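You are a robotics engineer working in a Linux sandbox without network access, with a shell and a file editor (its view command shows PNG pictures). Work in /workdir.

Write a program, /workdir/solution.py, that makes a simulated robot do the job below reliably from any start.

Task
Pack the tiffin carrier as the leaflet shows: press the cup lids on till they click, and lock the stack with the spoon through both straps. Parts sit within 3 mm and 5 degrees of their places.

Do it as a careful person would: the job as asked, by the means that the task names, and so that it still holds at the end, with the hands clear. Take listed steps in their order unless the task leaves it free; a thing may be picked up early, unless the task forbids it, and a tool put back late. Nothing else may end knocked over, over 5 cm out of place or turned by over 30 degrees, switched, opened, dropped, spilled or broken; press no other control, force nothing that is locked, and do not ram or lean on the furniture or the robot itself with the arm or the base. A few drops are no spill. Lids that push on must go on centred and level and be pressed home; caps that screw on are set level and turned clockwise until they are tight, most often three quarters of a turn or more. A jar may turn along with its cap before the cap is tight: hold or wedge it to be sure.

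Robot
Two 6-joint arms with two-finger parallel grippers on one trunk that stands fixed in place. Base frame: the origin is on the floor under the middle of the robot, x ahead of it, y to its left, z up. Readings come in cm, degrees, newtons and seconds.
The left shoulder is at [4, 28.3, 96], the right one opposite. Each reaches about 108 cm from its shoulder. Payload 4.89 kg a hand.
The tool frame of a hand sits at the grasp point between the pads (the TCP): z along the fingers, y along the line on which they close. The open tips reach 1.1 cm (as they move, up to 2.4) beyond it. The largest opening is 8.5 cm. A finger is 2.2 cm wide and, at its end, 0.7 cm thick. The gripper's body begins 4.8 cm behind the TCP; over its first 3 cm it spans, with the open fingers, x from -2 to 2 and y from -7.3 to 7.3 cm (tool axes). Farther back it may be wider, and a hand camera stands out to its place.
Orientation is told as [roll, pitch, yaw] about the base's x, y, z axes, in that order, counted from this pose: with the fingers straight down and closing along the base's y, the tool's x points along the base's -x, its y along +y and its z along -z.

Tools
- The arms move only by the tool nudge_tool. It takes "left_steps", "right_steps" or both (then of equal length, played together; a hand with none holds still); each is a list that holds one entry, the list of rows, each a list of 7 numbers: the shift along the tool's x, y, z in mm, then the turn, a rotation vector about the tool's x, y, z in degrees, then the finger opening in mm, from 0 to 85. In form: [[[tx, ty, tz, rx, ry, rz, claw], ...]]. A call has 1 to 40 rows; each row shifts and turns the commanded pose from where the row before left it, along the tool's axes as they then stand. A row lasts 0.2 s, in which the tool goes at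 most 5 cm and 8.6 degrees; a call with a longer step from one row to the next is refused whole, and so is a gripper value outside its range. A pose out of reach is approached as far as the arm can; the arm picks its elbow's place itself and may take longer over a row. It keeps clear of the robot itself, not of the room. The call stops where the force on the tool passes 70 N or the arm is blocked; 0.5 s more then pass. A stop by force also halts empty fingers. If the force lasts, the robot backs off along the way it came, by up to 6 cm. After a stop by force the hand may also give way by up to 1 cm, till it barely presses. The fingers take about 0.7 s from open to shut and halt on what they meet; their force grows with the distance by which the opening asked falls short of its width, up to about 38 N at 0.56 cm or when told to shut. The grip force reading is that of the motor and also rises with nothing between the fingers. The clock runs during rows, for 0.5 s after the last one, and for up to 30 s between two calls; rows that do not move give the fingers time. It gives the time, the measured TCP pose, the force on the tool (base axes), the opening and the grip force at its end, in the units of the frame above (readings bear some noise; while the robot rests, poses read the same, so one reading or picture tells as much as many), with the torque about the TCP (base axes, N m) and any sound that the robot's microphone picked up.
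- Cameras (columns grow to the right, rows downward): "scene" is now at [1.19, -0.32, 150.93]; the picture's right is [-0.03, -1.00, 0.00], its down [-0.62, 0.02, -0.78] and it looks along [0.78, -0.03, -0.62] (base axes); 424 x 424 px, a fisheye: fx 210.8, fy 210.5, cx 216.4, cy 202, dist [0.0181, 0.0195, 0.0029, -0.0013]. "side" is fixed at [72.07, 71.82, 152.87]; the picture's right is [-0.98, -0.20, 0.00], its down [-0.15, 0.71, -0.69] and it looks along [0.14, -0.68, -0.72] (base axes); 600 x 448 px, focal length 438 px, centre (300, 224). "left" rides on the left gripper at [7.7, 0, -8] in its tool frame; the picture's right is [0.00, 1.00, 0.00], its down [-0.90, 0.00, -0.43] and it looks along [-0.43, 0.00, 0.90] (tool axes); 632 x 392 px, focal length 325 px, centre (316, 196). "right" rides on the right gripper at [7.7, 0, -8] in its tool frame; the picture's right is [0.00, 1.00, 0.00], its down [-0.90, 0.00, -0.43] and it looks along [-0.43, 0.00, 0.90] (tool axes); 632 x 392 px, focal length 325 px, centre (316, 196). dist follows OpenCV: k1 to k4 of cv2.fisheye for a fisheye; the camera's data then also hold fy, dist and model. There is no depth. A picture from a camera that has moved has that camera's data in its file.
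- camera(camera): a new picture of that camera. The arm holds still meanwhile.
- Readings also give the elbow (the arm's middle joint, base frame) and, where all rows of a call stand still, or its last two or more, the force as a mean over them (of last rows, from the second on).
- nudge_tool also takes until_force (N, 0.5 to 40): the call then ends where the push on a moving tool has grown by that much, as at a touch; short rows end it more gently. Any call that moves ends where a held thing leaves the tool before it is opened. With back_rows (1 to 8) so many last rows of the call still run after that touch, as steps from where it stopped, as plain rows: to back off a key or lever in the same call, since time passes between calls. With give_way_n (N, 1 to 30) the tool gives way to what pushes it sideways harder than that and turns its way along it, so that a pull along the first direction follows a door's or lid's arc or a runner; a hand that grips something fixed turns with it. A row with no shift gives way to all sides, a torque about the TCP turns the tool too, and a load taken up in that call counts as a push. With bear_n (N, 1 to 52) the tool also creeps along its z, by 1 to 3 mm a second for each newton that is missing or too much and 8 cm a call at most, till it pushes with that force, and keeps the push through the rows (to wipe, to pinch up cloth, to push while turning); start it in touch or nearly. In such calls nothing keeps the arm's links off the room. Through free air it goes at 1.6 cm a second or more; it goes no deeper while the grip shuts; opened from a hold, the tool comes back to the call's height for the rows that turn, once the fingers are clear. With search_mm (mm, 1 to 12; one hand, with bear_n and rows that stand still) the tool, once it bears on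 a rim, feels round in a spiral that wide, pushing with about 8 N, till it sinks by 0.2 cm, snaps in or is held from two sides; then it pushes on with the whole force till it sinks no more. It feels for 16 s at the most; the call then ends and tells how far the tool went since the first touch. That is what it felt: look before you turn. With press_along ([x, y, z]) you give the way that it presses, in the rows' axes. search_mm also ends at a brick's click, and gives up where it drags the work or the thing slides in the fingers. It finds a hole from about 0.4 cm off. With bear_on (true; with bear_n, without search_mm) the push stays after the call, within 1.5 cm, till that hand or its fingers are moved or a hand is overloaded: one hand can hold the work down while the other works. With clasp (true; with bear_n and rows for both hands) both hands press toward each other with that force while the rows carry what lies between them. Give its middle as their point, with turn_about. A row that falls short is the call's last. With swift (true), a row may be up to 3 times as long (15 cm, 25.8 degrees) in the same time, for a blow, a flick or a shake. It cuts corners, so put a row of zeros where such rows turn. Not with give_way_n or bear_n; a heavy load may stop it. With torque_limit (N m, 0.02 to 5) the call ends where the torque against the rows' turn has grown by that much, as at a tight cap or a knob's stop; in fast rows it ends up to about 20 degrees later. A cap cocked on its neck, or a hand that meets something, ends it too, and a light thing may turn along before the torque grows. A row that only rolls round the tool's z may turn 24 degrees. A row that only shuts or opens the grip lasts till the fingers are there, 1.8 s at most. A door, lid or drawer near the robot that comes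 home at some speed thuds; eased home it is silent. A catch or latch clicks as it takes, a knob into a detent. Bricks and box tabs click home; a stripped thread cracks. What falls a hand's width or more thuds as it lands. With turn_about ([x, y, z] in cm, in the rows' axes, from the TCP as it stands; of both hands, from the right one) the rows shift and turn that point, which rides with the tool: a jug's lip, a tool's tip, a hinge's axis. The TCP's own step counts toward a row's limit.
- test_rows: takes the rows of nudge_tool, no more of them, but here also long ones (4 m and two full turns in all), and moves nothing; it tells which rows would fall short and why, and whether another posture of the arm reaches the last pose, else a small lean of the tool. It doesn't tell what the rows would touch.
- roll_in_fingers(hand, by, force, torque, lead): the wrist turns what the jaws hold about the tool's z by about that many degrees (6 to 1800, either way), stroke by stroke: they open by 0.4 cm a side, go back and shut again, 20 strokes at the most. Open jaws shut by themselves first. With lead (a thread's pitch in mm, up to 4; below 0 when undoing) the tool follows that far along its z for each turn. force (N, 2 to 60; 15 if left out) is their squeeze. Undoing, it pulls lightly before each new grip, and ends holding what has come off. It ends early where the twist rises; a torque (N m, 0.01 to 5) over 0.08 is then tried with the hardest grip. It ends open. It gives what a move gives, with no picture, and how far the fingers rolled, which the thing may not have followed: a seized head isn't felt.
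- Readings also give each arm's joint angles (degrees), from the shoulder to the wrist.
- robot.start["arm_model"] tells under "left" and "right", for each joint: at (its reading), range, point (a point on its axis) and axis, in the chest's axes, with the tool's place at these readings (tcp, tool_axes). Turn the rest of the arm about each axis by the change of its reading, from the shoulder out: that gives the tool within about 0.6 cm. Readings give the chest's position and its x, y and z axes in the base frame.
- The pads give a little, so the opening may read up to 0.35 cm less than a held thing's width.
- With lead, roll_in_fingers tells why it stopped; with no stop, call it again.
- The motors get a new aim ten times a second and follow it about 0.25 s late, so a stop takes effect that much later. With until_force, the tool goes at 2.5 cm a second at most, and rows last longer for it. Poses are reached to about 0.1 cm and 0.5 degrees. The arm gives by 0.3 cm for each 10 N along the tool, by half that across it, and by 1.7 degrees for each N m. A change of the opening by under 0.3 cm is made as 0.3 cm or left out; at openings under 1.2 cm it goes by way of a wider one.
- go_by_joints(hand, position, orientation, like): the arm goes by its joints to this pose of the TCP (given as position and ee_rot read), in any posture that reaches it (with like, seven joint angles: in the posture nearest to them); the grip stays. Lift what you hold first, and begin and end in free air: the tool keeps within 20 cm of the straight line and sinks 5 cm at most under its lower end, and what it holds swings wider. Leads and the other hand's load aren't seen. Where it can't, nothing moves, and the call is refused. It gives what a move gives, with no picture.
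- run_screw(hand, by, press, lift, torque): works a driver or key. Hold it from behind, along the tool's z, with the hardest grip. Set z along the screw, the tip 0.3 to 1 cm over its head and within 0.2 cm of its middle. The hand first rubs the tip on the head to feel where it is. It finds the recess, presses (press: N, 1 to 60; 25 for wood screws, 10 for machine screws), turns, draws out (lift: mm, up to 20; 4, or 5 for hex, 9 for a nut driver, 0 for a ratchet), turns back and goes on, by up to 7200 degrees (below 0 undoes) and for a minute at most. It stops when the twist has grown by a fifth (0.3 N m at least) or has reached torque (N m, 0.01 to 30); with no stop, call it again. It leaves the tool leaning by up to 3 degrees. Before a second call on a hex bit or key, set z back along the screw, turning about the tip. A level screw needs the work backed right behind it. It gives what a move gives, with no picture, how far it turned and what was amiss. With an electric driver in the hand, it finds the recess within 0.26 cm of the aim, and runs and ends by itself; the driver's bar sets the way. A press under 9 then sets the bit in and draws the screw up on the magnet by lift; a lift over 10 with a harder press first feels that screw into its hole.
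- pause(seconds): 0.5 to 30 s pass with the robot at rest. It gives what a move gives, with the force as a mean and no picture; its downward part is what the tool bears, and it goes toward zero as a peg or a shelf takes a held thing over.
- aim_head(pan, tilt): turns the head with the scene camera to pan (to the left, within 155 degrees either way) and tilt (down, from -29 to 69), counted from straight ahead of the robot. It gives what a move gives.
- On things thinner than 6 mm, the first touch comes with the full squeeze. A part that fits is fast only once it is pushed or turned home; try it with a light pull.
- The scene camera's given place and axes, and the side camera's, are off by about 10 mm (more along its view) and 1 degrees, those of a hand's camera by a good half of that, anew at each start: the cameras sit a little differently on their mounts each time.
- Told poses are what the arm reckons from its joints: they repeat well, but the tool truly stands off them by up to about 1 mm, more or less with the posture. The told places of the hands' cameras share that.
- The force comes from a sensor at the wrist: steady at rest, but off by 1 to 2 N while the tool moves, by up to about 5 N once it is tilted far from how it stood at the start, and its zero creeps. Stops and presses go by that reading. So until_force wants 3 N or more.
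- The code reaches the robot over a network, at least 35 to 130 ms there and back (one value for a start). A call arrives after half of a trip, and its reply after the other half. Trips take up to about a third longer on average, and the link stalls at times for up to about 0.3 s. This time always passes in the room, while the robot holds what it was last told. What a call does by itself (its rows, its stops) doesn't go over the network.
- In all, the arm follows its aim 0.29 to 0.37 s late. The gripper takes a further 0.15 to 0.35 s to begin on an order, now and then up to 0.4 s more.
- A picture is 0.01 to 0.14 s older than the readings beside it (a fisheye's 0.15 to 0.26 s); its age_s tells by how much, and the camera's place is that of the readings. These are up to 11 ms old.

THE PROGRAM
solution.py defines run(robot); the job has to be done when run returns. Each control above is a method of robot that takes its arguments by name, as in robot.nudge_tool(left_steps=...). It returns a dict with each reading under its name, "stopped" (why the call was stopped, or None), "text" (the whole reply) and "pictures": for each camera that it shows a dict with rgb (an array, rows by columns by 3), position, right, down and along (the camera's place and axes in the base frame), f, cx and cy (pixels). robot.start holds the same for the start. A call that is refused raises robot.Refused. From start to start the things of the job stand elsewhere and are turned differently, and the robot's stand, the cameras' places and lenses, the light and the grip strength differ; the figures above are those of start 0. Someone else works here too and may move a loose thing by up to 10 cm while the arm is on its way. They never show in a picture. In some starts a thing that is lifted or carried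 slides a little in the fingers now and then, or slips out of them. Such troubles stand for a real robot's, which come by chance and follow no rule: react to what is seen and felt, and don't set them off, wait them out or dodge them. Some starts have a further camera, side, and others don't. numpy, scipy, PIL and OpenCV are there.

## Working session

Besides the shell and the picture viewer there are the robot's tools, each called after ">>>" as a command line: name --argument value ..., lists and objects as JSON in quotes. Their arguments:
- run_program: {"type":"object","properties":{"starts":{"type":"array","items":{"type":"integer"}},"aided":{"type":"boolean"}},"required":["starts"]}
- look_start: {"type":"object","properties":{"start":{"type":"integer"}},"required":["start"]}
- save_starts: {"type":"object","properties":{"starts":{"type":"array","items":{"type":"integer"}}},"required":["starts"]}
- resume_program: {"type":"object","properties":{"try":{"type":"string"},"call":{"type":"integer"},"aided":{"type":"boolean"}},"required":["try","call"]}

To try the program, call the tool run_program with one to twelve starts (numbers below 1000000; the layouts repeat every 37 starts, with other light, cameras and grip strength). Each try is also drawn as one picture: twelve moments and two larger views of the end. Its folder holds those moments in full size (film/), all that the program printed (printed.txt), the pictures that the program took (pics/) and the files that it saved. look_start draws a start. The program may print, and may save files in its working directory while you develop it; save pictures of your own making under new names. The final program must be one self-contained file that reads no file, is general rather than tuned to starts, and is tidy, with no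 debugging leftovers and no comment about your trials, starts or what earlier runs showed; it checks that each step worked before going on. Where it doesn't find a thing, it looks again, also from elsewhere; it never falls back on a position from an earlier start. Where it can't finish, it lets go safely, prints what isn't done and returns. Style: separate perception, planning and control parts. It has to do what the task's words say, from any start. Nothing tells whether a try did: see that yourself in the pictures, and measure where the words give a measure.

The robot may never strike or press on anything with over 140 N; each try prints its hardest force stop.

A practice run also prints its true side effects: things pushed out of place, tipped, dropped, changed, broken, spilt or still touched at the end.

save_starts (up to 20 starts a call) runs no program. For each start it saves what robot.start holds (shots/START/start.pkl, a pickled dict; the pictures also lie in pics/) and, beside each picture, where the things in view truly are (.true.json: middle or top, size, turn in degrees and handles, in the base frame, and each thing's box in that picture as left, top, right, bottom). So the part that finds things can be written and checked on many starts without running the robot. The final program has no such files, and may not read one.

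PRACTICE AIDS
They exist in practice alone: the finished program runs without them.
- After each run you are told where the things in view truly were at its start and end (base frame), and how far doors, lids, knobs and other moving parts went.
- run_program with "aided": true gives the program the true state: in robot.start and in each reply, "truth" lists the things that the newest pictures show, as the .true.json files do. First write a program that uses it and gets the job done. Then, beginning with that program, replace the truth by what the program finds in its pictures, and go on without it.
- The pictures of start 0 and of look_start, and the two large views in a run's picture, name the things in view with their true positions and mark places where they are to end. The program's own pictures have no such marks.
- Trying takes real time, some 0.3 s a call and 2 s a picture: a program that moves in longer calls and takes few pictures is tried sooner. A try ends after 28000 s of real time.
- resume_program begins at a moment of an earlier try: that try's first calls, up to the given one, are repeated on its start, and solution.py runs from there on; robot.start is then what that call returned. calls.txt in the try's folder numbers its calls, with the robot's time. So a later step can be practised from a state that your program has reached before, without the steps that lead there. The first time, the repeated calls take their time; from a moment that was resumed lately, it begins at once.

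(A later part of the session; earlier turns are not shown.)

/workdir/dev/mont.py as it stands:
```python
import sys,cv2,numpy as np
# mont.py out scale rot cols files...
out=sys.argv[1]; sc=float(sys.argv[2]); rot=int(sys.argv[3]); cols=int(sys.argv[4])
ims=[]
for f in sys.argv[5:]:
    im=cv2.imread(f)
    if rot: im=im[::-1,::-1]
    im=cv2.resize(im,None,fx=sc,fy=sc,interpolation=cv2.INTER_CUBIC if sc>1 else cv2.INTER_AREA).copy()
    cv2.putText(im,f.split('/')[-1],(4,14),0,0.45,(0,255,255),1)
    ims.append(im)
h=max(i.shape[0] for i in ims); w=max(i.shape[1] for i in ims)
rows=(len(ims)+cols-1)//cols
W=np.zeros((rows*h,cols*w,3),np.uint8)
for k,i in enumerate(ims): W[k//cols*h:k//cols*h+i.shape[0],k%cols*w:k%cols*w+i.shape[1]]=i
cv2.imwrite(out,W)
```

```bash
cd /workdir; cat > dev/chk.py <<'E'
import numpy as np,sys
h=lambda a:np.array([np.cos(np.radians(a)),np.sin(np.radians(a))])
wr=lambda a,p:(a+p/2)%p-p/2
for l in sys.stdin:
    s,fr,tins,cups,dv,du,ha,sp=[np.array(x.split(),float) for x in l.split('|')]
    c,y=fr[:2],fr[2]; n=np.linalg.norm
    t=n(tins.reshape(-1,2)-c,axis=1).max()
    def ring(P,r,a0): return min((max(min(n(p-c-r*h(y+f+a0+120*k)) for k in range(3)) for p in P.reshape(-1,2)),f) for f in (0,180))
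    cu,f=ring(cups,3.1,90); d,g=ring(du,3.3,30)
    print(int(s[0]),f'tins {t:.2f} cups {cu:.2f} dumpl {d:.2f} same side {f==g} divider {n(dv[:2]-1.35*h(dv[2]+90)-c):.2f}/{wr(dv[2]-y,60):.0f} handle {n(ha[:2]-c):.2f}/{wr(ha[2]-y,180):.0f} spoon {n(sp[:2]-c-2.25*h(sp[2])):.2f}/{wr(sp[2]-y,180):.0f}')
E
python3 dev/chk.py <<'E'
251|75.6 1.6 -91|75.6 1.6 75.6 1.5 75.6 1.6 75.5 1.6|78.6 1.5 74.1 4.3 74.0 -1.0|74.9 0.4 150|77.1 -1.3 72.3 1.7 77.2 4.4|75.5 1.5 -92|75.5 -0.7 -92
218|75.2 0.4 91|75.2 0.3 75.1 0.4 75.1 0.3 75.1 0.3|78.2 0.4 73.6 2.9 73.6 -2.3|74.5 1.5 31|76.8 3.3 76.8 -2.5 71.9 0.3|75.1 0.4 -90|75.2 -1.9 -90
219|70.3 -5.9 -90|70.2 -5.9|73.4 -5.9 68.7 -3.2 68.7 -8.7|69.6 -4.8 30|71.8 -8.8 71.8 -3.1 67.0 -5.8|70.3 -6.0 -90|70.3 -8.1 -90
220|69.4 -12.3 93|69.5 -12.4 69.6 -12.4|72.6 -12.2 67.7 -9.8 68.2 -15.2|68.9 -11.1 34|66.2 -12.5 71.3 -15.1 71.0 -9.5|69.4 -12.4 93|69.6 -14.7 -86
221|75.5 -12.2 -90|75.5 -12.2 75.4 -12.2|78.6 -12.1 73.9 -9.5 73.8 -14.9|74.8 -11.0 30|77.1 -9.3 77.1 -15.1 72.2 -12.2|75.5 -12.2 90|75.5 -14.4 -90
222|80.6 -5.1 91|80.7 -5.2 80.5 -5.2 80.6 -5.2|83.8 -5.1 79.1 -2.6 79.2 -7.8|79.9 -6.3 151|82.2 -2.3 82.2 -7.9 77.4 -5.3|80.6 -5.0 -89|80.6 -7.4 -89
223|55.3 -43.8 -136|55.3 -43.8 55.2 -43.7 55.2 -43.8|57.4 -46.1 56.2 -40.7 52.2 -44.5|55.6 -42.5 -15|58.5 -42.9 52.9 -41.5 54.4 -47.0|55.2 -43.8 44|53.6 -45.3 -136
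224|74.9 1.7 -89|75.0 1.6 75.0 1.7 74.9 1.7|78.0 1.7 73.3 4.3 73.3 -1.0|76.3 1.6 -90|76.6 -1.1 71.7 1.6 76.6 4.5|75.0 1.7 -89|75.0 -0.6 -89
225|70.9 -5.4 -89|70.9 -5.5 70.8 -5.5|73.9 -5.4 69.3 -2.8 69.4 -8.2|70.1 -4.3 32|72.4 -2.7 72.6 -8.3 67.5 -5.6|70.9 -5.5 -89|70.9 -7.7 -89
226|70.4 -5.9 -91|70.4 -5.9 70.4 -6.0|73.6 -5.9 68.9 -3.3 68.9 -8.5|71.7 -6.0 -91|67.1 -6.0 72.0 -8.9 72.1 -3.1|70.3 -6.0 -91|70.4 -8.3 -90
227|69.9 -1.9 -90|69.8 -1.8 69.7 -1.9 69.8 -1.9|73.0 -1.9 68.1 0.9 68.3 -4.6|71.1 -1.9 -89|71.4 -4.7 66.4 -1.9 71.4 0.9|69.8 -1.9 -90|69.8 -4.2 -89
228|69.0 -3.4 -89|69.1 -3.3 69.1 -3.4 69.0 -3.3|72.1 -3.3 67.4 -0.8 67.4 -6.1|68.3 -2.3 31|65.6 -3.5 70.6 -0.6 70.6 -6.2|69.1 -3.4 -89|69.2 -5.7 -89
E
cd runs; python3 ../dev/mont.py /tmp/m5.png 0.62 1 4 $(for s in 251 218 219 220 221 222 223 224 225 226 227 228; do ls 084_start$s/pics/*.png | sed 's/.*\///' | sort -n | tail -2 | head -1 | sed "s/^/084_start$s\/pics\//"; done)
```

```text
251 tins 0.10 cups 0.11 dumpl 0.10 same side True divider 0.04/1 handle 0.14/-1 spoon 0.06/-1
218 tins 0.14 cups 0.16 dumpl 0.12 same side True divider 0.06/0 handle 0.10/-1 spoon 0.05/-1
219 tins 0.10 cups 0.13 dumpl 0.16 same side True divider 0.07/0 handle 0.10/0 spoon 0.05/0
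220 tins 0.22 cups 0.25 dumpl 0.17 same side True divider 0.27/1 handle 0.10/0 spoon 0.16/1
221 tins 0.10 cups 0.15 dumpl 0.07 same side True divider 0.04/0 handle 0.00/0 spoon 0.05/0
222 tins 0.14 cups 0.18 dumpl 0.17 same side True divider 0.05/0 handle 0.10/0 spoon 0.06/0
223 tins 0.14 cups 0.13 dumpl 0.13 same side True divider 0.05/1 handle 0.10/0 spoon 0.10/0
224 tins 0.14 cups 0.10 dumpl 0.13 same side True divider 0.11/-1 handle 0.10/0 spoon 0.08/0
225 tins 0.14 cups 0.11 dumpl 0.21 same side True divider 0.10/1 handle 0.10/0 spoon 0.06/0
226 tins 0.10 cups 0.11 dumpl 0.16 same side True divider 0.09/0 handle 0.14/0 spoon 0.15/1
227 tins 0.20 cups 0.28 dumpl 0.20 same side True divider 0.15/1 handle 0.10/0 spoon 0.15/1
228 tins 0.14 cups 0.10 dumpl 0.11 same side True divider 0.06/0 handle 0.10/0 spoon 0.17/0
```

View /tmp/m5.png

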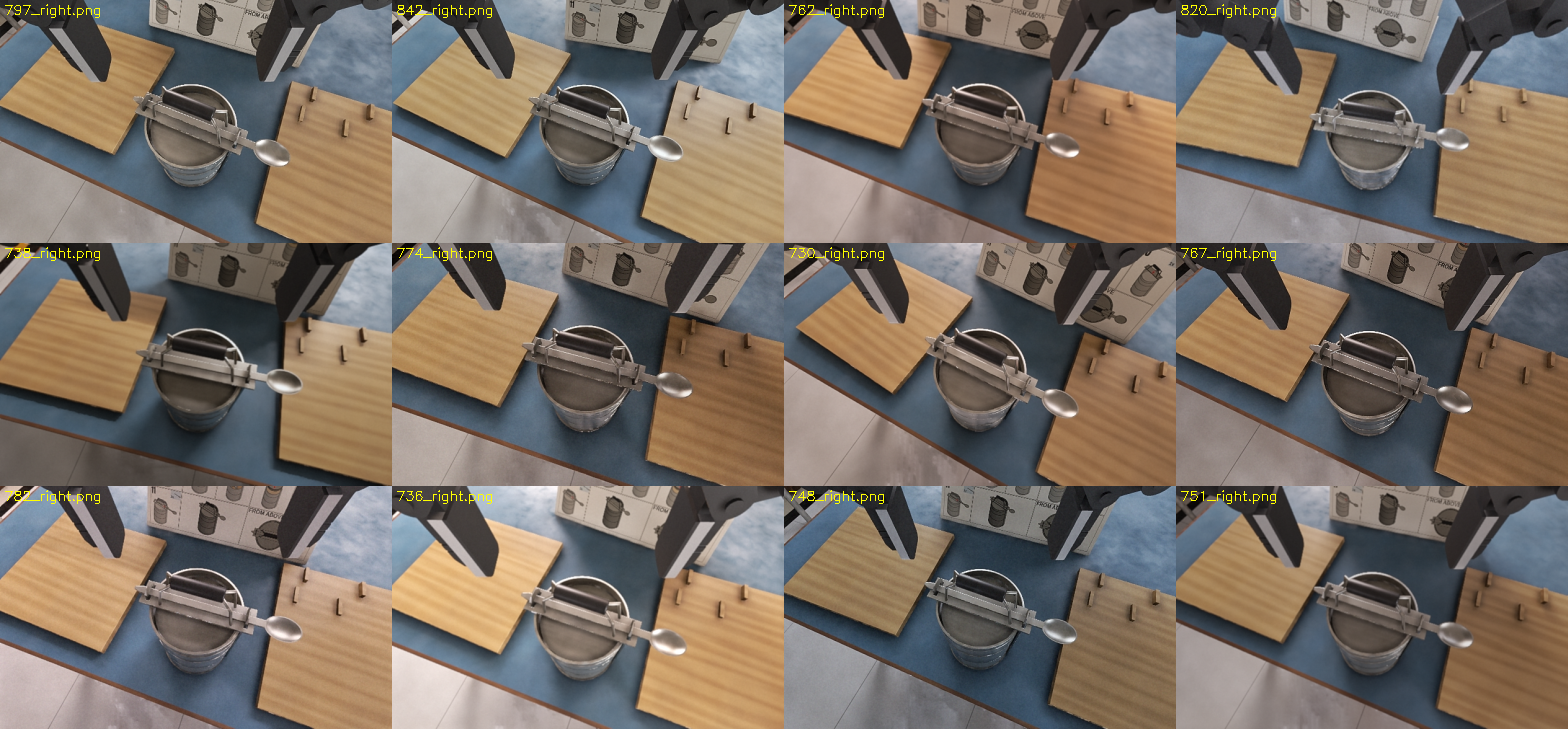

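>>> run_program --starts '[229,230,231,232,233,234,235,236,237,238,239,240]'

```text
start 229: the program ran to its end; ended at 1700 s after 769 calls; force stops 0; side effects: none; picture: runs/085_start229/film.png
truly, at the start (base frame, cm): tiffin frame middle [79.2, -4.4, 83.2], turned -62.0 degrees; deep tiffin tin middle [68.9, 16.8, 78.6], turned -158.0 degrees; tiffin cover middle [67.4, 41.5, 76.6], turned 173.0 degrees; flatbread tin middle [87.3, 38.1, 77.4], turned 34.0 degrees; relish cup middle [66.0, -21.5, 77.1], turned 90.0 degrees; tiffin divider middle [84.7, -41.3, 77.4], turned 0.0 degrees; fried dumpling middle [82.0, -25.2, 77.4], turned 14.0 degrees; relish cup middle [64.9, -44.1, 77.1], turned 87.0 degrees; deep tiffin tin middle [85.6, 20.4, 78.6], turned 93.0 degrees; fried dumpling middle [66.7, -30.0, 77.4], turned 33.0 degrees; tiffin handle middle [87.5, -26.5, 79.1], turned -90.0 degrees; relish cup middle [72.0, -40.5, 77.1], turned -61.0 degrees; fried dumpling middle [80.9, -34.6, 77.4], turned 170.0 degrees; locking spoon middle [93.3, -29.9, 76.7], turned -90.0 degrees; relish cup lid middle [75.9, -17.6, 76.3], turned -129.0 degrees; relish cup lid middle [73.7, -29.3, 76.7], turned 90.0 degrees
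truly, at the end (base frame, cm): tiffin frame middle [69.4, -3.0, 83.2], turned -88.0 degrees; deep tiffin tin middle [69.3, -3.0, 77.4], turned 140.0 degrees; tiffin cover middle [69.3, -2.9, 89.5], turned 131.0 degrees; flatbread tin middle [69.3, -3.0, 87.2], turned -7.0 degrees; relish cup middle [72.5, -2.9, 76.4], turned 83.0 degrees; tiffin divider middle [68.7, -1.8, 82.2], turned 32.0 degrees; fried dumpling middle [66.0, -3.1, 82.2], turned 18.0 degrees; relish cup middle [67.7, -0.3, 76.4], turned 45.0 degrees; deep tiffin tin middle [69.3, -3.0, 82.9], turned 42.0 degrees; fried dumpling middle [71.1, -5.7, 82.2], turned -25.0 degrees; tiffin handle middle [69.3, -3.0, 93.3], turned -88.0 degrees; relish cup middle [67.9, -5.7, 76.4], turned 14.0 degrees; fried dumpling middle [70.9, 0.0, 82.2], turned -129.0 degrees; locking spoon middle [69.5, -5.2, 90.9], turned -88.0 degrees; relish cup lid middle [67.9, -5.7, 78.6], turned 100.0 degrees; relish cup lid middle [72.5, -2.9, 78.6], turned 122.0 degrees
The carrier is packed and locked.

start 230: the program ran to its end; ended at 1615 s after 731 calls; force stops 0; side effects: none; picture: runs/085_start230/film.png
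truly, at the start (base frame, cm): tiffin frame middle [72.3, -2.3, 83.2], turned 4.0 degrees; deep tiffin tin middle [71.5, 19.0, 78.6], turned 89.0 degrees; tiffin cover middle [65.0, 38.0, 76.6], turned -55.0 degrees; flatbread tin middle [87.4, 34.3, 77.4], turned 89.0 degrees; relish cup middle [66.0, -21.5, 77.1], turned 90.0 degrees; tiffin divider middle [85.6, -49.5, 77.4], turned -173.0 degrees; fried dumpling middle [80.9, -21.0, 77.4], turned 90.0 degrees; relish cup middle [66.0, -29.3, 77.1], turned 90.0 degrees; deep tiffin tin middle [87.1, 18.7, 78.6], turned 89.0 degrees; fried dumpling middle [80.7, -34.8, 77.4], turned 167.0 degrees; tiffin handle middle [87.5, -26.5, 79.1], turned -90.0 degrees; relish cup middle [74.6, -49.9, 76.5], turned 170.0 degrees; fried dumpling middle [65.5, -38.9, 77.4], turned 53.0 degrees; locking spoon middle [93.3, -30.0, 76.7], turned -90.0 degrees; relish cup lid middle [74.2, -19.3, 76.7], turned -43.0 degrees; relish cup lid middle [73.7, -29.3, 76.7], turned 90.0 degrees
truly, at the end (base frame, cm): tiffin frame middle [70.4, -3.4, 83.2], turned -90.0 degrees; deep tiffin tin middle [70.5, -3.3, 77.4], turned 19.0 degrees; tiffin cover middle [70.5, -3.3, 89.5], turned -64.0 degrees; flatbread tin middle [70.4, -3.4, 87.2], turned 49.0 degrees; relish cup middle [73.5, -3.4, 76.4], turned 64.0 degrees; tiffin divider middle [71.8, -3.4, 82.2], turned -90.0 degrees; fried dumpling middle [67.3, -3.3, 82.2], turned 78.0 degrees; relish cup middle [69.0, -0.7, 76.4], turned 29.0 degrees; deep tiffin tin middle [70.5, -3.4, 82.9], turned 59.0 degrees; fried dumpling middle [72.1, -0.5, 82.2], turned -134.0 degrees; tiffin handle middle [70.5, -3.4, 93.3], turned -91.0 degrees; relish cup middle [68.9, -6.1, 76.4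], turned -68.0 degrees; fried dumpling middle [72.0, -6.2, 82.2], turned 2.0 degrees; locking spoon middle [70.4, -5.6, 90.9], turned -90.0 degrees; relish cup lid middle [68.9, -6.1, 78.6], turned -59.0 degrees; relish cup lid middle [69.0, -0.7, 78.6], turned 18.0 degrees
Setback: the carrier isn't where it was.
The carrier is packed and locked.

start 231: the program ran to its end; ended at 1910 s after 849 calls; force stops 0; side effects: none; picture: runs/085_start231/film.png
truly, at the start (base frame, cm): tiffin frame middle [82.3, -2.5, 83.2], turned -75.0 degrees; deep tiffin tin middle [77.4, 23.8, 78.6], turned 7.0 degrees; tiffin cover middle [74.5, 41.3, 76.6], turned -175.0 degrees; flatbread tin middle [94.9, 39.6, 77.4], turned -154.0 degrees; relish cup middle [69.9, -18.4, 77.1], turned 91.0 degrees; tiffin divider middle [70.9, -43.8, 77.4], turned 104.0 degrees; fried dumpling middle [84.8, -17.7, 77.4], turned 91.0 degrees; relish cup middle [81.9, -44.8, 77.1], turned 160.0 degrees; deep tiffin tin middle [92.3, 18.7, 78.6], turned 90.0 degrees; fried dumpling middle [84.8, -24.5, 77.4], turned 131.0 degrees; tiffin handle middle [91.4, -23.2, 79.1], turned -89.0 degrees; relish cup middle [71.0, -28.5, 77.1], turned 15.0 degrees; fried dumpling middle [84.9, -31.3, 77.4], turned 171.0 degrees; locking spoon middle [97.2, -26.6, 76.7], turned -89.0 degrees; relish cup lid middle [77.0, -20.8, 76.7], turned 7.0 degrees; relish cup lid middle [90.6, -44.2, 76.7], turned 66.0 degrees
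truly, at the end (base frame, cm): tiffin frame middle [75.2, -1.6, 83.2], turned -91.0 degrees; deep tiffin tin middle [75.3, -1.5, 77.4], turned -63.0 degrees; tiffin cover middle [75.2, -1.6, 89.5], turned 25.0 degrees; flatbread tin middle [75.2, -1.6, 87.2], turned -174.0 degrees; relish cup middle [78.3, -1.7, 76.4], turned 78.0 degrees; tiffin divider middle [74.5, -2.7, 82.2], turned 150.0 degrees; fried dumpling middle [76.9, -4.5, 82.2], turned -12.0 degrees; relish cup middle [73.7, 1.1, 76.4], turned 117.0 degrees; deep tiffin tin middle [75.2, -1.6, 82.9], turned 90.0 degrees; fried dumpling middle [76.9, 1.2, 82.2], turned -139.0 degrees; tiffin handle middle [75.3, -1.5, 93.3], turned -91.0 degrees; relish cup middle [73.6, -4.3, 76.4], turned 84.0 degrees; fried dumpling middle [71.9, -1.6, 82.2], turned 168.0 degrees; locking spoon middle [75.2, -3.9, 90.9], turned -90.0 degrees; relish cup lid middle [78.3, -1.7, 78.6], turned -6.0 degrees; relish cup lid middle [73.6, -4.3, 78.6], turned -126.0 degrees
Setback: the spoon slipped out of the fingers.
Setback: the spoon didn't go into the straps.
The carrier is packed and locked.

start 232: the program ran to its end; ended at 644 s after 310 calls; force stops 0; side effects: none; picture: runs/085_start232/film.png
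truly, at the start (base frame, cm): tiffin frame middle [84.9, -2.6, 83.2], turned 122.0 degrees; deep tiffin tin middle [66.3, 14.8, 78.6], turned -172.0 degrees; tiffin cover middle [67.8, 33.1, 76.6], turned 49.0 degrees; flatbread tin middle [86.6, 41.2, 77.4], turned -43.0 degrees; relish cup middle [67.0, -20.5, 77.1], turned -164.0 degrees; tiffin divider middle [88.2, -50.8, 76.6], turned 123.0 degrees; fried dumpling middle [80.9, -21.0, 77.4], turned 90.0 degrees; relish cup middle [64.5, -32.7, 77.1], turned -177.0 degrees; deep tiffin tin middle [86.4, 19.3, 78.6], turned 91.0 degrees; fried dumpling middle [80.9, -27.8, 77.4], turned 130.0 degrees; tiffin handle middle [87.5, -26.5, 79.1], turned -90.0 degrees; relish cup middle [64.8, -42.7, 77.1], turned -146.0 degrees; fried dumpling middle [74.0, -36.3, 77.4], turned -59.0 degrees; locking spoon middle [93.3, -29.9, 76.7], turned -90.0 degrees; relish cup lid middle [74.4, -17.2, 76.0], turned -77.0 degrees; relish cup lid middle [73.7, -29.3, 76.7], turned 90.0 degrees
truly, at the end (base frame, cm): tiffin frame middle [69.9, -3.5, 83.2], turned 90.0 degrees; deep tiffin tin middle [69.9, -3.5, 77.4], turned 130.0 degrees; tiffin cover middle [67.8, 33.1, 76.6], turned 49.0 degrees; flatbread tin middle [86.6, 41.2, 77.4], turned -43.0 degrees; relish cup middle [73.0, -3.5, 76.4], turned -174.0 degrees; tiffin divider middle [88.2, -50.8, 76.6], turned 123.0 degrees; fried dumpling middle [80.9, -21.0, 77.4], turned 90.0 degrees; relish cup middle [79.9, -55.8, 75.5], turned -167.0 degrees; deep tiffin tin middle [86.4, 19.3, 78.6], turned 91.0 degrees; fried dumpling middle [80.9, -27.8, 77.4], turned 130.0 degrees; tiffin handle middle [87.5, -26.5, 79.1], turned -90.0 degrees; relish cup middle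 [64.8, -42.7, 77.1], turned -146.0 degrees; fried dumpling middle [74.0, -36.3, 77.4], turned -59.0 degrees; locking spoon middle [93.3, -29.9, 76.7], turned -90.0 degrees; relish cup lid middle [74.4, -17.1, 76.0], turned -76.0 degrees; relish cup lid middle [73.7, -29.3, 76.7], turned 90.0 degrees
Setback: the cup slipped out of the fingers.
Setback: the cup slipped out of the fingers.
Stopped: the lid can't be found. Not done: green relish, red relish, yellow relish, lid of the green relish, lid of the red relish, lid of the yellow relish, second deep tin, divider, dumpling 1, dumpling 2, dumpling 3, flatbread tin, cover, handle, spoon

start 233: the program ran to its end; ended at 2074 s after 1007 calls; force stops 0; side effects: none; picture: runs/085_start233/film.png
truly, at the start (base frame, cm): tiffin frame middle [77.2, -4.2, 83.2], turned 178.0 degrees; deep tiffin tin middle [68.1, 16.8, 78.6], turned -148.0 degrees; tiffin cover middle [68.4, 41.1, 76.6], turned 17.0 degrees; flatbread tin middle [93.8, 42.5, 77.2], turned 160.0 degrees; relish cup middle [66.0, -21.5, 77.1], turned 90.0 degrees; tiffin divider middle [78.4, -48.2, 77.6], turned 44.0 degrees; fried dumpling middle [80.9, -21.0, 77.4], turned 90.0 degrees; relish cup middle [66.1, -45.9, 77.1], turned 132.0 degrees; deep tiffin tin middle [85.1, 12.2, 78.6], turned 166.0 degrees; fried dumpling middle [80.9, -27.8, 77.4], turned 130.0 degrees; tiffin handle middle [87.5, -26.5, 79.1], turned -90.0 degrees; relish cup middle [64.6, -37.8, 77.1], turned 94.0 degrees; fried dumpling middle [89.6, -46.0, 77.4], turned 52.0 degrees; locking spoon middle [93.3, -30.0, 76.7], turned -90.0 degrees; relish cup lid middle [73.7, -21.5, 76.7], turned 90.0 degrees; relish cup lid middle [71.3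, -28.9, 76.7], turned 127.0 degrees
truly, at the end (base frame, cm): tiffin frame middle [70.5, -3.4, 83.2], turned 90.0 degrees; deep tiffin tin middle [70.4, -3.5, 77.4], turned 152.0 degrees; tiffin cover middle [70.4, -3.4, 89.5], turned -32.0 degrees; flatbread tin middle [70.5, -3.4, 87.2], turned 59.0 degrees; relish cup middle [73.6, -3.5, 76.4], turned 85.0 degrees; tiffin divider middle [69.8, -4.4, 82.2], turned 149.0 degrees; fried dumpling middle [72.0, -6.2, 82.2], turned -12.0 degrees; relish cup middle [68.8, -0.7, 76.4], turned 85.0 degrees; deep tiffin tin middle [70.4, -3.4, 82.9], turned 145.0 degrees; fried dumpling middle [72.1, -0.4, 82.2], turned 164.0 degrees; tiffin handle middle [70.5, -3.4, 93.3], turned -91.0 degrees; relish cup middle [68.9, -6.2, 76.4], turned 163.0 degrees; fried dumpling middle [67.1, -3.3, 82.2], turned 125.0 degrees; locking spoon middle [70.4, -5.7, 90.9], turned -91.0 degrees; relish cup lid middle [68.8, -0.7, 78.6], turned 3.0 degrees; relish cup lid middle [73.6, -3.5, 78.6], turned 165.0 degrees
Setback: the dumpling slipped out of the fingers.
Setback: the dumpling had fallen over.
Setback: the dumpling had fallen over.
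Setback: the dumpling had fallen over.
Setback: the dumpling had fallen over.
The carrier is packed and locked.

start 234: the program ran to its end; ended at 1581 s after 736 calls; force stops 0; side effects: none; picture: runs/085_start234/film.png
truly, at the start (base frame, cm): tiffin frame middle [84.8, -9.9, 83.2], turned -60.0 degrees; deep tiffin tin middle [76.4, 14.8, 78.6], turned 89.0 degrees; tiffin cover middle [79.1, 31.1, 76.6], turned -104.0 degrees; flatbread tin middle [99.4, 37.6, 77.3], turned 126.0 degrees; relish cup middle [69.8, -23.9, 77.1], turned 89.0 degrees; tiffin divider middle [93.4, -51.8, 77.4], turned -11.0 degrees; fried dumpling middle [84.7, -23.7, 77.4], turned 89.0 degrees; relish cup middle [69.7, -31.7, 77.1], turned 89.0 degrees; deep tiffin tin middle [92.3, 8.0, 78.6], turned -178.0 degrees; fried dumpling middle [84.8, -32.7, 77.4], turned -8.0 degrees; tiffin handle middle [91.2, -29.3, 79.1], turned -91.0 degrees; relish cup middle [69.5, -39.5, 77.1], turned 89.0 degrees; fried dumpling middle [76.3, -31.2, 77.4], turned -169.0 degrees; locking spoon middle [97.0, -32.8, 76.7], turned -91.0 degrees; relish cup lid middle [77.5, -24.1, 76.7], turned 89.0 degrees; relish cup lid middle [74.1, -47.4, 76.7], turned 127.0 degrees
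truly, at the end (base frame, cm): tiffin frame middle [74.8, -6.7, 83.2], turned -92.0 degrees; deep tiffin tin middle [74.8, -6.7, 77.4], turned 26.0 degrees; tiffin cover middle [74.8, -6.7, 89.5], turned -177.0 degrees; flatbread tin middle [74.9, -6.7, 87.2], turned 80.0 degrees; relish cup middle [77.8, -6.8, 76.4], turned 59.0 degrees; tiffin divider middle [74.2, -5.6, 82.2], turned 28.0 degrees; fried dumpling middle [76.7, -3.9, 82.2], turned 146.0 degrees; relish cup middle [73.4, -4.0, 76.4], turned 7.0 degrees; deep tiffin tin middle [74.9, -6.7, 82.9], turned -180.0 degrees; fried dumpling middle [71.5, -6.6, 82.2], turned -12.0 degrees; tiffin handle middle [74.8, -6.7, 93.3], turned -92.0 degrees; relish cup middle [73.1, -9.3, 76.4], turned 158.0 degrees; fried dumpling middle [76.3, -9.6, 82.2], turned 130.0 degrees; locking spoon middle [74.7, -9.0, 90.9], turned -92.0 degrees; relish cup lid middle [73.4, -4.0, 78.6], turned 17.0 degrees; relish cup lid middle [77.8, -6.8, 78.6], turned 179.0 degrees
Setback: the cup slipped out of the fingers.
The carrier is packed and locked.

start 235: the program ran to its end; ended at 1598 s after 720 calls; force stops 0; side effects: none; picture: runs/085_start235/film.png
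truly, at the start (base frame, cm): tiffin frame middle [85.0, -2.4, 83.2], turned 116.0 degrees; deep tiffin tin middle [64.6, 15.2, 78.4], turned 18.0 degrees; tiffin cover middle [67.0, 39.2, 76.6], turned -130.0 degrees; flatbread tin middle [93.5, 38.2, 77.4], turned 166.0 degrees; relish cup middle [65.4, -22.6, 77.1], turned 89.0 degrees; tiffin divider middle [83.6, -42.9, 77.4], turned -1.0 degrees; fried dumpling middle [80.4, -22.5, 77.4], turned 89.0 degrees; relish cup middle [64.6, -36.0, 77.1], turned 161.0 degrees; deep tiffin tin middle [86.4, 22.0, 78.6], turned 86.0 degrees; fried dumpling middle [80.2, -29.3, 77.4], turned 129.0 degrees; tiffin handle middle [86.8, -28.1, 79.1], turned -91.0 degrees; relish cup middle [68.4, -45.5, 77.1], turned 28.0 degrees; fried dumpling middle [80.0, -36.1, 77.4], turned 169.0 degrees; locking spoon middle [92.5, -31.7, 76.7], turned -91.0 degrees; relish cup lid middle [73.1, -22.8, 76.7], turned 89.0 degrees; relish cup lid middle [72.0, -30.5, 76.7], turned -100.0 degrees
truly, at the end (base frame, cm): tiffin frame middle [69.8, -2.2, 83.2], turned 90.0 degrees; deep tiffin tin middle [69.7, -2.2, 82.9], turned -12.0 degrees; tiffin cover middle [69.7, -2.1, 89.5], turned 141.0 degrees; flatbread tin middle [69.7, -2.1, 87.2], turned 87.0 degrees; relish cup middle [72.9, -2.1, 76.4], turned 82.0 degrees; tiffin divider middle [69.0, -1.1, 82.2], turned 31.0 degrees; fried dumpling middle [66.3, -2.2, 82.2], turned 88.0 degrees; relish cup middle [68.2, 0.4, 76.4], turned 107.0 degrees; deep tiffin tin middle [69.7, -2.2, 77.4], turned 15.0 degrees; fried dumpling middle [71.3, 0.7, 82.2], turned 158.0 degrees; tiffin handle middle [69.8, -2.2, 93.3], turned -90.0 degrees; relish cup middle [68.2, -4.9,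 76.4], turned 103.0 degrees; fried dumpling middle [71.3, -5.2, 82.2], turned 149.0 degrees; locking spoon middle [69.8, -4.5, 90.9], turned -89.0 degrees; relish cup lid middle [68.2, -4.9, 78.6], turned 162.0 degrees; relish cup lid middle [72.9, -2.1, 78.6], turned -66.0 degrees
The carrier is packed and locked.

start 236: the program ran to its end; ended at 1580 s after 725 calls; force stops 0; side effects: none; picture: runs/085_start236/film.png
truly, at the start (base frame, cm): tiffin frame middle [85.1, -17.1, 83.2], turned 125.0 degrees; deep tiffin tin middle [72.1, 1.6, 78.6], turned -165.0 degrees; tiffin cover middle [71.6, 28.5, 76.6], turned 33.0 degrees; flatbread tin middle [90.7, 26.6, 77.4], turned -22.0 degrees; relish cup middle [71.0, -31.9, 77.1], turned 88.0 degrees; tiffin divider middle [88.8, -52.5, 77.4], turned -2.0 degrees; fried dumpling middle [85.9, -32.1, 77.4], turned 88.0 degrees; relish cup middle [70.6, -39.7, 77.1], turned 88.0 degrees; deep tiffin tin middle [91.2, 4.6, 78.6], turned 75.0 degrees; fried dumpling middle [85.6, -38.9, 77.4], turned 128.0 degrees; tiffin handle middle [92.2, -37.8, 79.1], turned -92.0 degrees; relish cup middle [70.2, -50.8, 77.1], turned 88.0 degrees; fried dumpling middle [85.3, -45.6, 77.4], turned 168.0 degrees; locking spoon middle [97.9, -41.6, 76.7], turned -92.0 degrees; relish cup lid middle [78.7, -32.2, 76.7], turned 88.0 degrees; relish cup lid middle [77.9, -42.3, 76.7], turned 13.0 degrees
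truly, at the end (base frame, cm): tiffin frame middle [75.0, -16.2, 83.2], turned 90.0 degrees; deep tiffin tin middle [75.1, -16.2, 77.4], turned 106.0 degrees; tiffin cover middle [75.1, -16.2, 89.5], turned 54.0 degrees; flatbread tin middle [75.1, -16.2, 87.2], turned -1.0 degrees; relish cup middle [78.1, -16.2, 76.4], turned 112.0 degrees; tiffin divider middle [74.3, -15.1, 82.2], turned 30.0 degrees; fried dumpling middle [71.7, -16.2, 82.2], turned 87.0 degrees; relish cup middle [73.5, -13.4, 76.4], turned 37.0 degrees; deep tiffin tin middle [75.1, -16.2, 82.9], turned 55.0 degrees; fried dumpling middle [76.7, -13.4, 82.2], turned -134.0 degrees; tiffin handle middle [75.0, -16.2, 93.3], turned 89.0 degrees; relish cup middle [73.5, -18.9, 76.4], turned 167.0 degrees; fried dumpling middle [76.7, -19.0, 82.2], turned 147.0 degrees; locking spoon middle [75.1, -18.5, 90.9], turned -91.0 degrees; relish cup lid middle [73.5, -18.9, 78.6], turned 156.0 degrees; relish cup lid middle [78.1, -16.2, 78.6], turned 55.0 degrees
Setback: the deep tin isn't where it was.
The carrier is packed and locked.

start 237: the program ran to its end; ended at 1843 s after 859 calls; force stops 0; side effects: none; picture: runs/085_start237/film.png
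truly, at the start (base frame, cm): tiffin frame middle [86.9, -4.6, 83.2], turned -158.0 degrees; deep tiffin tin middle [67.7, 18.5, 78.6], turned -85.0 degrees; tiffin cover middle [68.8, 34.7, 76.6], turned -91.0 degrees; flatbread tin middle [91.1, 37.3, 77.4], turned -101.0 degrees; relish cup middle [65.6, -18.3, 77.1], turned 91.0 degrees; tiffin divider middle [84.5, -37.9, 77.4], turned 1.0 degrees; fried dumpling middle [80.4, -17.6, 77.4], turned 91.0 degrees; relish cup middle [65.4, -28.8, 77.1], turned 3.0 degrees; deep tiffin tin middle [85.7, 21.3, 78.6], turned -18.0 degrees; fried dumpling middle [67.9, -44.5, 77.4], turned -46.0 degrees; tiffin handle middle [87.1, -23.1, 79.1], turned -89.0 degrees; relish cup middle [74.8, -43.8, 77.1], turned -8.0 degrees; fried dumpling middle [80.6, -31.2, 77.4], turned 171.0 degrees; locking spoon middle [93.0, -26.5, 76.7], turned -89.0 degrees; relish cup lid middle [73.3, -18.2, 76.7], turned 91.0 degrees; relish cup lid middle [73.3, -26.0, 76.7], turned 91.0 degrees
truly, at the end (base frame, cm): tiffin frame middle [69.6, 0.4, 83.2], turned -89.0 degrees; deep tiffin tin middle [69.6, 0.4, 77.4], turned -154.0 degrees; tiffin cover middle [69.7, 0.5, 89.5], turned -130.0 degrees; flatbread tin middle [69.7, 0.5, 87.2], turned -150.0 degrees; tiffin divider middle [68.9, 1.6, 82.2], turned 31.0 degrees; fried dumpling middle [66.3, 0.3, 82.2], turned 81.0 degrees; relish cup middle [67.9, 3.0, 76.4], turned -53.0 degrees; deep tiffin tin middle [69.7, 0.4, 82.9], turned -67.0 degrees; fried dumpling middle [71.2, -2.3, 82.2], turned -95.0 degrees; tiffin handle middle [69.7, 0.4, 93.3], turned -89.0 degrees; relish cup middle [68.1, -2.4, 76.4], turned 68.0 degrees; fried dumpling middle [71.2, 3.3,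 82.2], turned -174.0 degrees; locking spoon middle [69.8, -1.8, 90.9], turned -89.0 degrees; relish cup lid middle [68.1, -2.4, 78.6], turned 5.0 degrees; relish cup lid middle [67.9, 3.0, 78.6], turned 16.0 degrees; relish cup lid middle [72.7, 0.5, 78.6], turned 104.0 degrees
Setback: the frame slipped out of the fingers.
Setback: the cup isn't where it was.
Setback: the dumpling slipped out of the fingers.
Setback: the dumpling had fallen over.
The carrier is packed and locked.

start 238: the program ran to its end; ended at 1517 s after 681 calls; force stops 0; side effects: none; picture: runs/085_start238/film.png
truly, at the start (base frame, cm): tiffin frame middle [75.8, -4.9, 83.2], turned -38.0 degrees; deep tiffin tin middle [65.5, 17.1, 78.6], turned -126.0 degrees; tiffin cover middle [67.3, 40.2, 76.4], turned 129.0 degrees; flatbread tin middle [91.4, 39.8, 77.2], turned -108.0 degrees; relish cup middle [65.6, -21.7, 77.1], turned 90.0 degrees; tiffin divider middle [84.4, -41.5, 77.4], turned 0.0 degrees; fried dumpling middle [74.2, -47.6, 77.4], turned 45.0 degrees; relish cup middle [65.2, -44.1, 77.1], turned -9.0 degrees; deep tiffin tin middle [84.2, 17.3, 78.6], turned -144.0 degrees; fried dumpling middle [81.2, -26.6, 77.4], turned 160.0 degrees; tiffin handle middle [87.1, -26.6, 79.1], turned -90.0 degrees; relish cup middle [65.6, -37.3, 77.1], turned 90.0 degrees; fried dumpling middle [80.5, -34.7, 77.4], turned 170.0 degrees; locking spoon middle [92.9, -30.1, 76.7], turned -90.0 degrees; relish cup lid middle [73.3, -21.7, 76.7], turned 90.0 degrees; relish cup lid middle [66.9, -30.2, 76.7], turned -35.0 degrees
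truly, at the end (base frame, cm): tiffin frame middle [70.3, -4.7, 83.2], turned -90.0 degrees; deep tiffin tin middle [70.4, -4.7, 77.4], turned 172.0 degrees; tiffin cover middle [70.4, -4.7, 89.5], turned 76.0 degrees; flatbread tin middle [70.4, -4.6, 87.2], turned -169.0 degrees; relish cup middle [73.4, -4.6, 76.4], turned 83.0 degrees; tiffin divider middle [69.7, -3.5, 82.2], turned 31.0 degrees; fried dumpling middle [72.0, -7.6, 82.2], turned 5.0 degrees; relish cup middle [68.8, -1.9, 76.4], turned -25.0 degrees; deep tiffin tin middle [70.4, -4.6, 82.9], turned 165.0 degrees; fried dumpling middle [67.0, -4.6, 82.2], turned 160.0 degrees; tiffin handle middle [70.4, -4.7, 93.3], turned -90.0 degrees; relish cup middle [68.8, -7.3, 76.4], turned 160.0 degrees; fried dumpling middle [72.1, -1.7, 82.2], turned -131.0 degrees; locking spoon middle [70.3, -6.9, 90.9], turned -89.0 degrees; relish cup lid middle [68.8, -1.9, 78.6], turned 163.0 degrees; relish cup lid middle [73.4, -4.6, 78.6], turned 99.0 degrees
The carrier is packed and locked.

start 239: the program ran to its end; ended at 1538 s after 685 calls; force stops 0; side effects: none; picture: runs/085_start239/film.png
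truly, at the start (base frame, cm): tiffin frame middle [76.6, -5.9, 83.2], turned -67.0 degrees; deep tiffin tin middle [67.5, 14.0, 78.6], turned 173.0 degrees; tiffin cover middle [64.7, 35.2, 76.6], turned 164.0 degrees; flatbread tin middle [91.6, 38.7, 77.4], turned 116.0 degrees; relish cup middle [74.3, -48.4, 77.1], turned 74.0 degrees; tiffin divider middle [84.5, -42.7, 77.4], turned 0.0 degrees; fried dumpling middle [80.7, -22.3, 77.4], turned 90.0 degrees; relish cup middle [65.8, -30.6, 77.1], turned 90.0 degrees; deep tiffin tin middle [87.6, 23.0, 78.6], turned 84.0 degrees; fried dumpling middle [80.7, -29.1, 77.4], turned 130.0 degrees; tiffin handle middle [87.3, -27.8, 79.1], turned -90.0 degrees; relish cup middle [65.8, -38.4, 77.1], turned 90.0 degrees; fried dumpling middle [80.7, -35.9, 77.4], turned 170.0 degrees; locking spoon middle [93.1, -31.3, 76.7], turned -90.0 degrees; relish cup lid middle [73.3, -20.4, 76.7], turned 83.0 degrees; relish cup lid middle [73.5, -30.6, 76.7], turned 90.0 degrees
truly, at the end (base frame, cm): tiffin frame middle [70.3, -3.7, 83.2], turned -89.0 degrees; deep tiffin tin middle [70.3, -3.7, 77.4], turned 116.0 degrees; tiffin cover middle [70.2, -3.7, 89.5], turned 156.0 degrees; flatbread tin middle [70.1, -3.7, 87.2], turned 57.0 degrees; relish cup middle [73.2, -3.7, 76.4], turned 94.0 degrees; tiffin divider middle [69.5, -2.6, 82.2], turned 30.0 degrees; fried dumpling middle [66.9, -3.8, 82.2], turned 91.0 degrees; relish cup middle [68.7, -1.0, 76.4], turned 10.0 degrees; deep tiffin tin middle [70.2, -3.7, 82.9], turned 46.0 degrees; fried dumpling middle [71.9, -0.8, 82.2], turned 161.0 degrees; tiffin handle middle [70.2, -3.7, 93.3], turned -89.0 degrees; relish cup middle [68.6, -6.5, 76.4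], turned 160.0 degrees; fried dumpling middle [71.8, -6.6, 82.2], turned 150.0 degrees; locking spoon middle [70.2, -5.9, 90.9], turned -90.0 degrees; relish cup lid middle [73.2, -3.7, 78.6], turned 73.0 degrees; relish cup lid middle [68.6, -6.5, 78.6], turned 159.0 degrees
The carrier is packed and locked.

start 240: the program ran to its end; ended at 1653 s after 740 calls; force stops 0; side effects: none; picture: runs/085_start240/film.png
truly, at the start (base frame, cm): tiffin frame middle [76.4, -14.5, 83.2], turned 103.0 degrees; deep tiffin tin middle [70.2, 9.2, 78.6], turned 147.0 degrees; tiffin cover middle [68.8, 32.4, 76.4], turned 168.0 degrees; flatbread tin middle [92.4, 30.4, 77.4], turned -61.0 degrees; relish cup middle [65.6, -30.5, 77.1], turned -108.0 degrees; tiffin divider middle [77.3, -57.8, 77.4], turned -144.0 degrees; fried dumpling middle [80.9, -31.0, 77.4], turned 90.0 degrees; relish cup middle [66.0, -39.3, 77.1], turned 90.0 degrees; deep tiffin tin middle [87.3, 8.7, 78.6], turned 90.0 degrees; fried dumpling middle [80.9, -37.8, 77.4], turned 130.0 degrees; tiffin handle middle [87.5, -36.5, 79.1], turned -90.0 degrees; relish cup middle [65.0, -48.8, 77.1], turned 179.0 degrees; fried dumpling middle [94.3, -55.1, 77.4], turned -141.0 degrees; locking spoon middle [93.3, -40.0, 76.7], turned -90.0 degrees; relish cup lid middle [74.0, -27.6, 76.2], turned 136.0 degrees; relish cup lid middle [66.1, -56.6, 76.7], turned -158.0 degrees
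truly, at the end (base frame, cm): tiffin frame middle [70.5, -13.4, 83.2], turned 90.0 degrees; deep tiffin tin middle [70.5, -13.4, 77.4], turned 77.0 degrees; tiffin cover middle [70.5, -13.4, 89.5], turned 137.0 degrees; flatbread tin middle [70.4, -13.4, 87.2], turned -112.0 degrees; relish cup middle [73.5, -13.4, 76.4], turned -109.0 degrees; tiffin divider middle [71.8, -13.4, 82.2], turned -90.0 degrees; fried dumpling middle [72.0, -10.5, 82.2], turned 149.0 degrees; relish cup middle [68.9, -10.8, 76.4], turned 39.0 degrees; deep tiffin tin middle [70.5, -13.3, 82.9], turned 70.0 degrees; fried dumpling middle [72.1, -16.4, 82.2], turned 109.0 degrees; tiffin handle middle [70.5, -13.4, 93.3], turned 90.0 degrees; relish cup middle [68.9, -16.1, 76.4], turned -102.0 degrees; fried dumpling middle [67.1, -13.4, 82.2], turned -2.0 degrees; locking spoon middle [70.6, -15.7, 90.9], turned -90.0 degrees; relish cup lid middle [68.9, -16.1, 78.6], turned 54.0 degrees; relish cup lid middle [73.5, -13.4, 78.6], turned -132.0 degrees
Setback: there is no clear way.
The carrier is packed and locked.
```

```bash
cd /workdir; diff -r src src_084 && echo src_same; cmp solution.py runs/085_start232/solution.py && echo sol_same; ls runs/085_start232/pics | grep png | sort -n | tr '\n' ' '; sed -n '/^def find_parts/,/^def /p' src/p3_perception.py; sed -n '/^def looks_right/,/^def /p' src/p3_perception.py
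```

```text
src_same
sol_same
000_left.png 000_right.png 000_scene.png 000_side.png 005_right.png 007_right.png 010_right.png 012_right.png 015_right.png 017_right.png 020_right.png 022_right.png 029_left.png 031_left.png 034_left.png 036_left.png 039_left.png 041_left.png 045_left.png 048_left.png 055_right.png 058_right.png 065_right.png 078_right.png 081_right.png 083_right.png 090_left.png 092_left.png 102_left.png 107_left.png 119_left.png 121_left.png 124_left.png 130_right.png 132_right.png 141_right.png 146_right.png 158_right.png 162_right.png 165_right.png 169_right.png 171_right.png 181_right.png 185_right.png 188_right.png 191_right.png 193_right.png 195_right.png 197_right.png 199_right.png 203_right.png 205_right.png 214_right.png 216_right.png 219_right.png 222_right.png 224_right.png 227_right.png 229_right.png 231_right.png 233_right.png 235_right.png 237_right.png 239_right.png 241_right.png 244_right.png 246_right.png 248_right.png 250_right.png 252_right.png 254_right.png 256_right.png 258_right.png 261_right.png 263_right.png 265_right.png 267_right.png 269_right.png 271_right.png 273_right.png 275_right.png 278_right.png 280_right.png 282_right.png 284_right.png 286_right.png 288_right.png 290_right.png 292_right.png 295_right.png 297_right.png 299_right.png 301_right.png 303_right.png 306_right.png 312_left.png 314_left.png 316_left.png 318_left.png 320_left.png 322_left.png 324_left.png 326_left.png 328_left.png 331_left.png 334_left.png 336_left.png 338_left.png 340_left.png 342_left.png 344_left.png 346_left.png 348_left.png 350_left.png def find_parts(wanted, views, centre, half_size, known=(), props=(), tolerance=0.5, height=9, in_tin=False):
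    """Look for the wanted shapes within half_size of centre, a pose on the table top.

    The plain cases are taken first. What is missing then is sought in the space that is left,
    also fallen over, or leaning on a known part or one of the props.
    """
    volume = EdgeVolume(views, centre, half_size, height)
    found, missing = [], list(wanted)
    for thorough in (False, True):
        candidates = []
        for shape in [*dict.fromkeys(missing), *(shape for shape in FALLEN if thorough and shape.kind in missing)]:
            count = missing.count(shape) + (7 if thorough else 3)
            least = shape.least_score if thorough else max(shape.least_score, 0.55)
            for stances in filter(None, stances_of(shape)[:1 + thorough * (1 + in_tin)]):
                for guess in volume.guesses(shape, stances, count, [*known, *found]):
                    part = refined(shape, guess, views, [*known, *found])
                    stable = could_rest(part, place_of(centre)[2], [*props, *known, *found], tolerance)
                    if part.score > least and stable and looks_right(part, views):
                        candidates.append(part)
        for part in sorted(candidates, key=lambda part: (part.shape is DUMPLING, -part.score)):
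            allowed = 0.6 if thorough and part.score > 0.53 else 0.3  # a clear find may lie partly on another
            if part.shape.kind in missing and all(overlap(part, other) < allowed for other in [*known, *found]):
                found.append(part)
                missing.remove(part.shape.kind)
    for cup in (part for part in found if part.shape is CUP):
        red, green, _ = patch_colour(cup, views)
        cup.redness = np.log(red / green)
    return found


def colours_at(picture, points):
def looks_right(part, views):
    """Food must be coloured and steel must be grey."""
    if part.shape.patch is None:
        return True
    colour = patch_colour(part, views)
    if colour is None:
        return False
    return (np.log(colour.max() / colour.min()) > 0.36) == part.shape.food


def refined(shape, guess, views, known):
```

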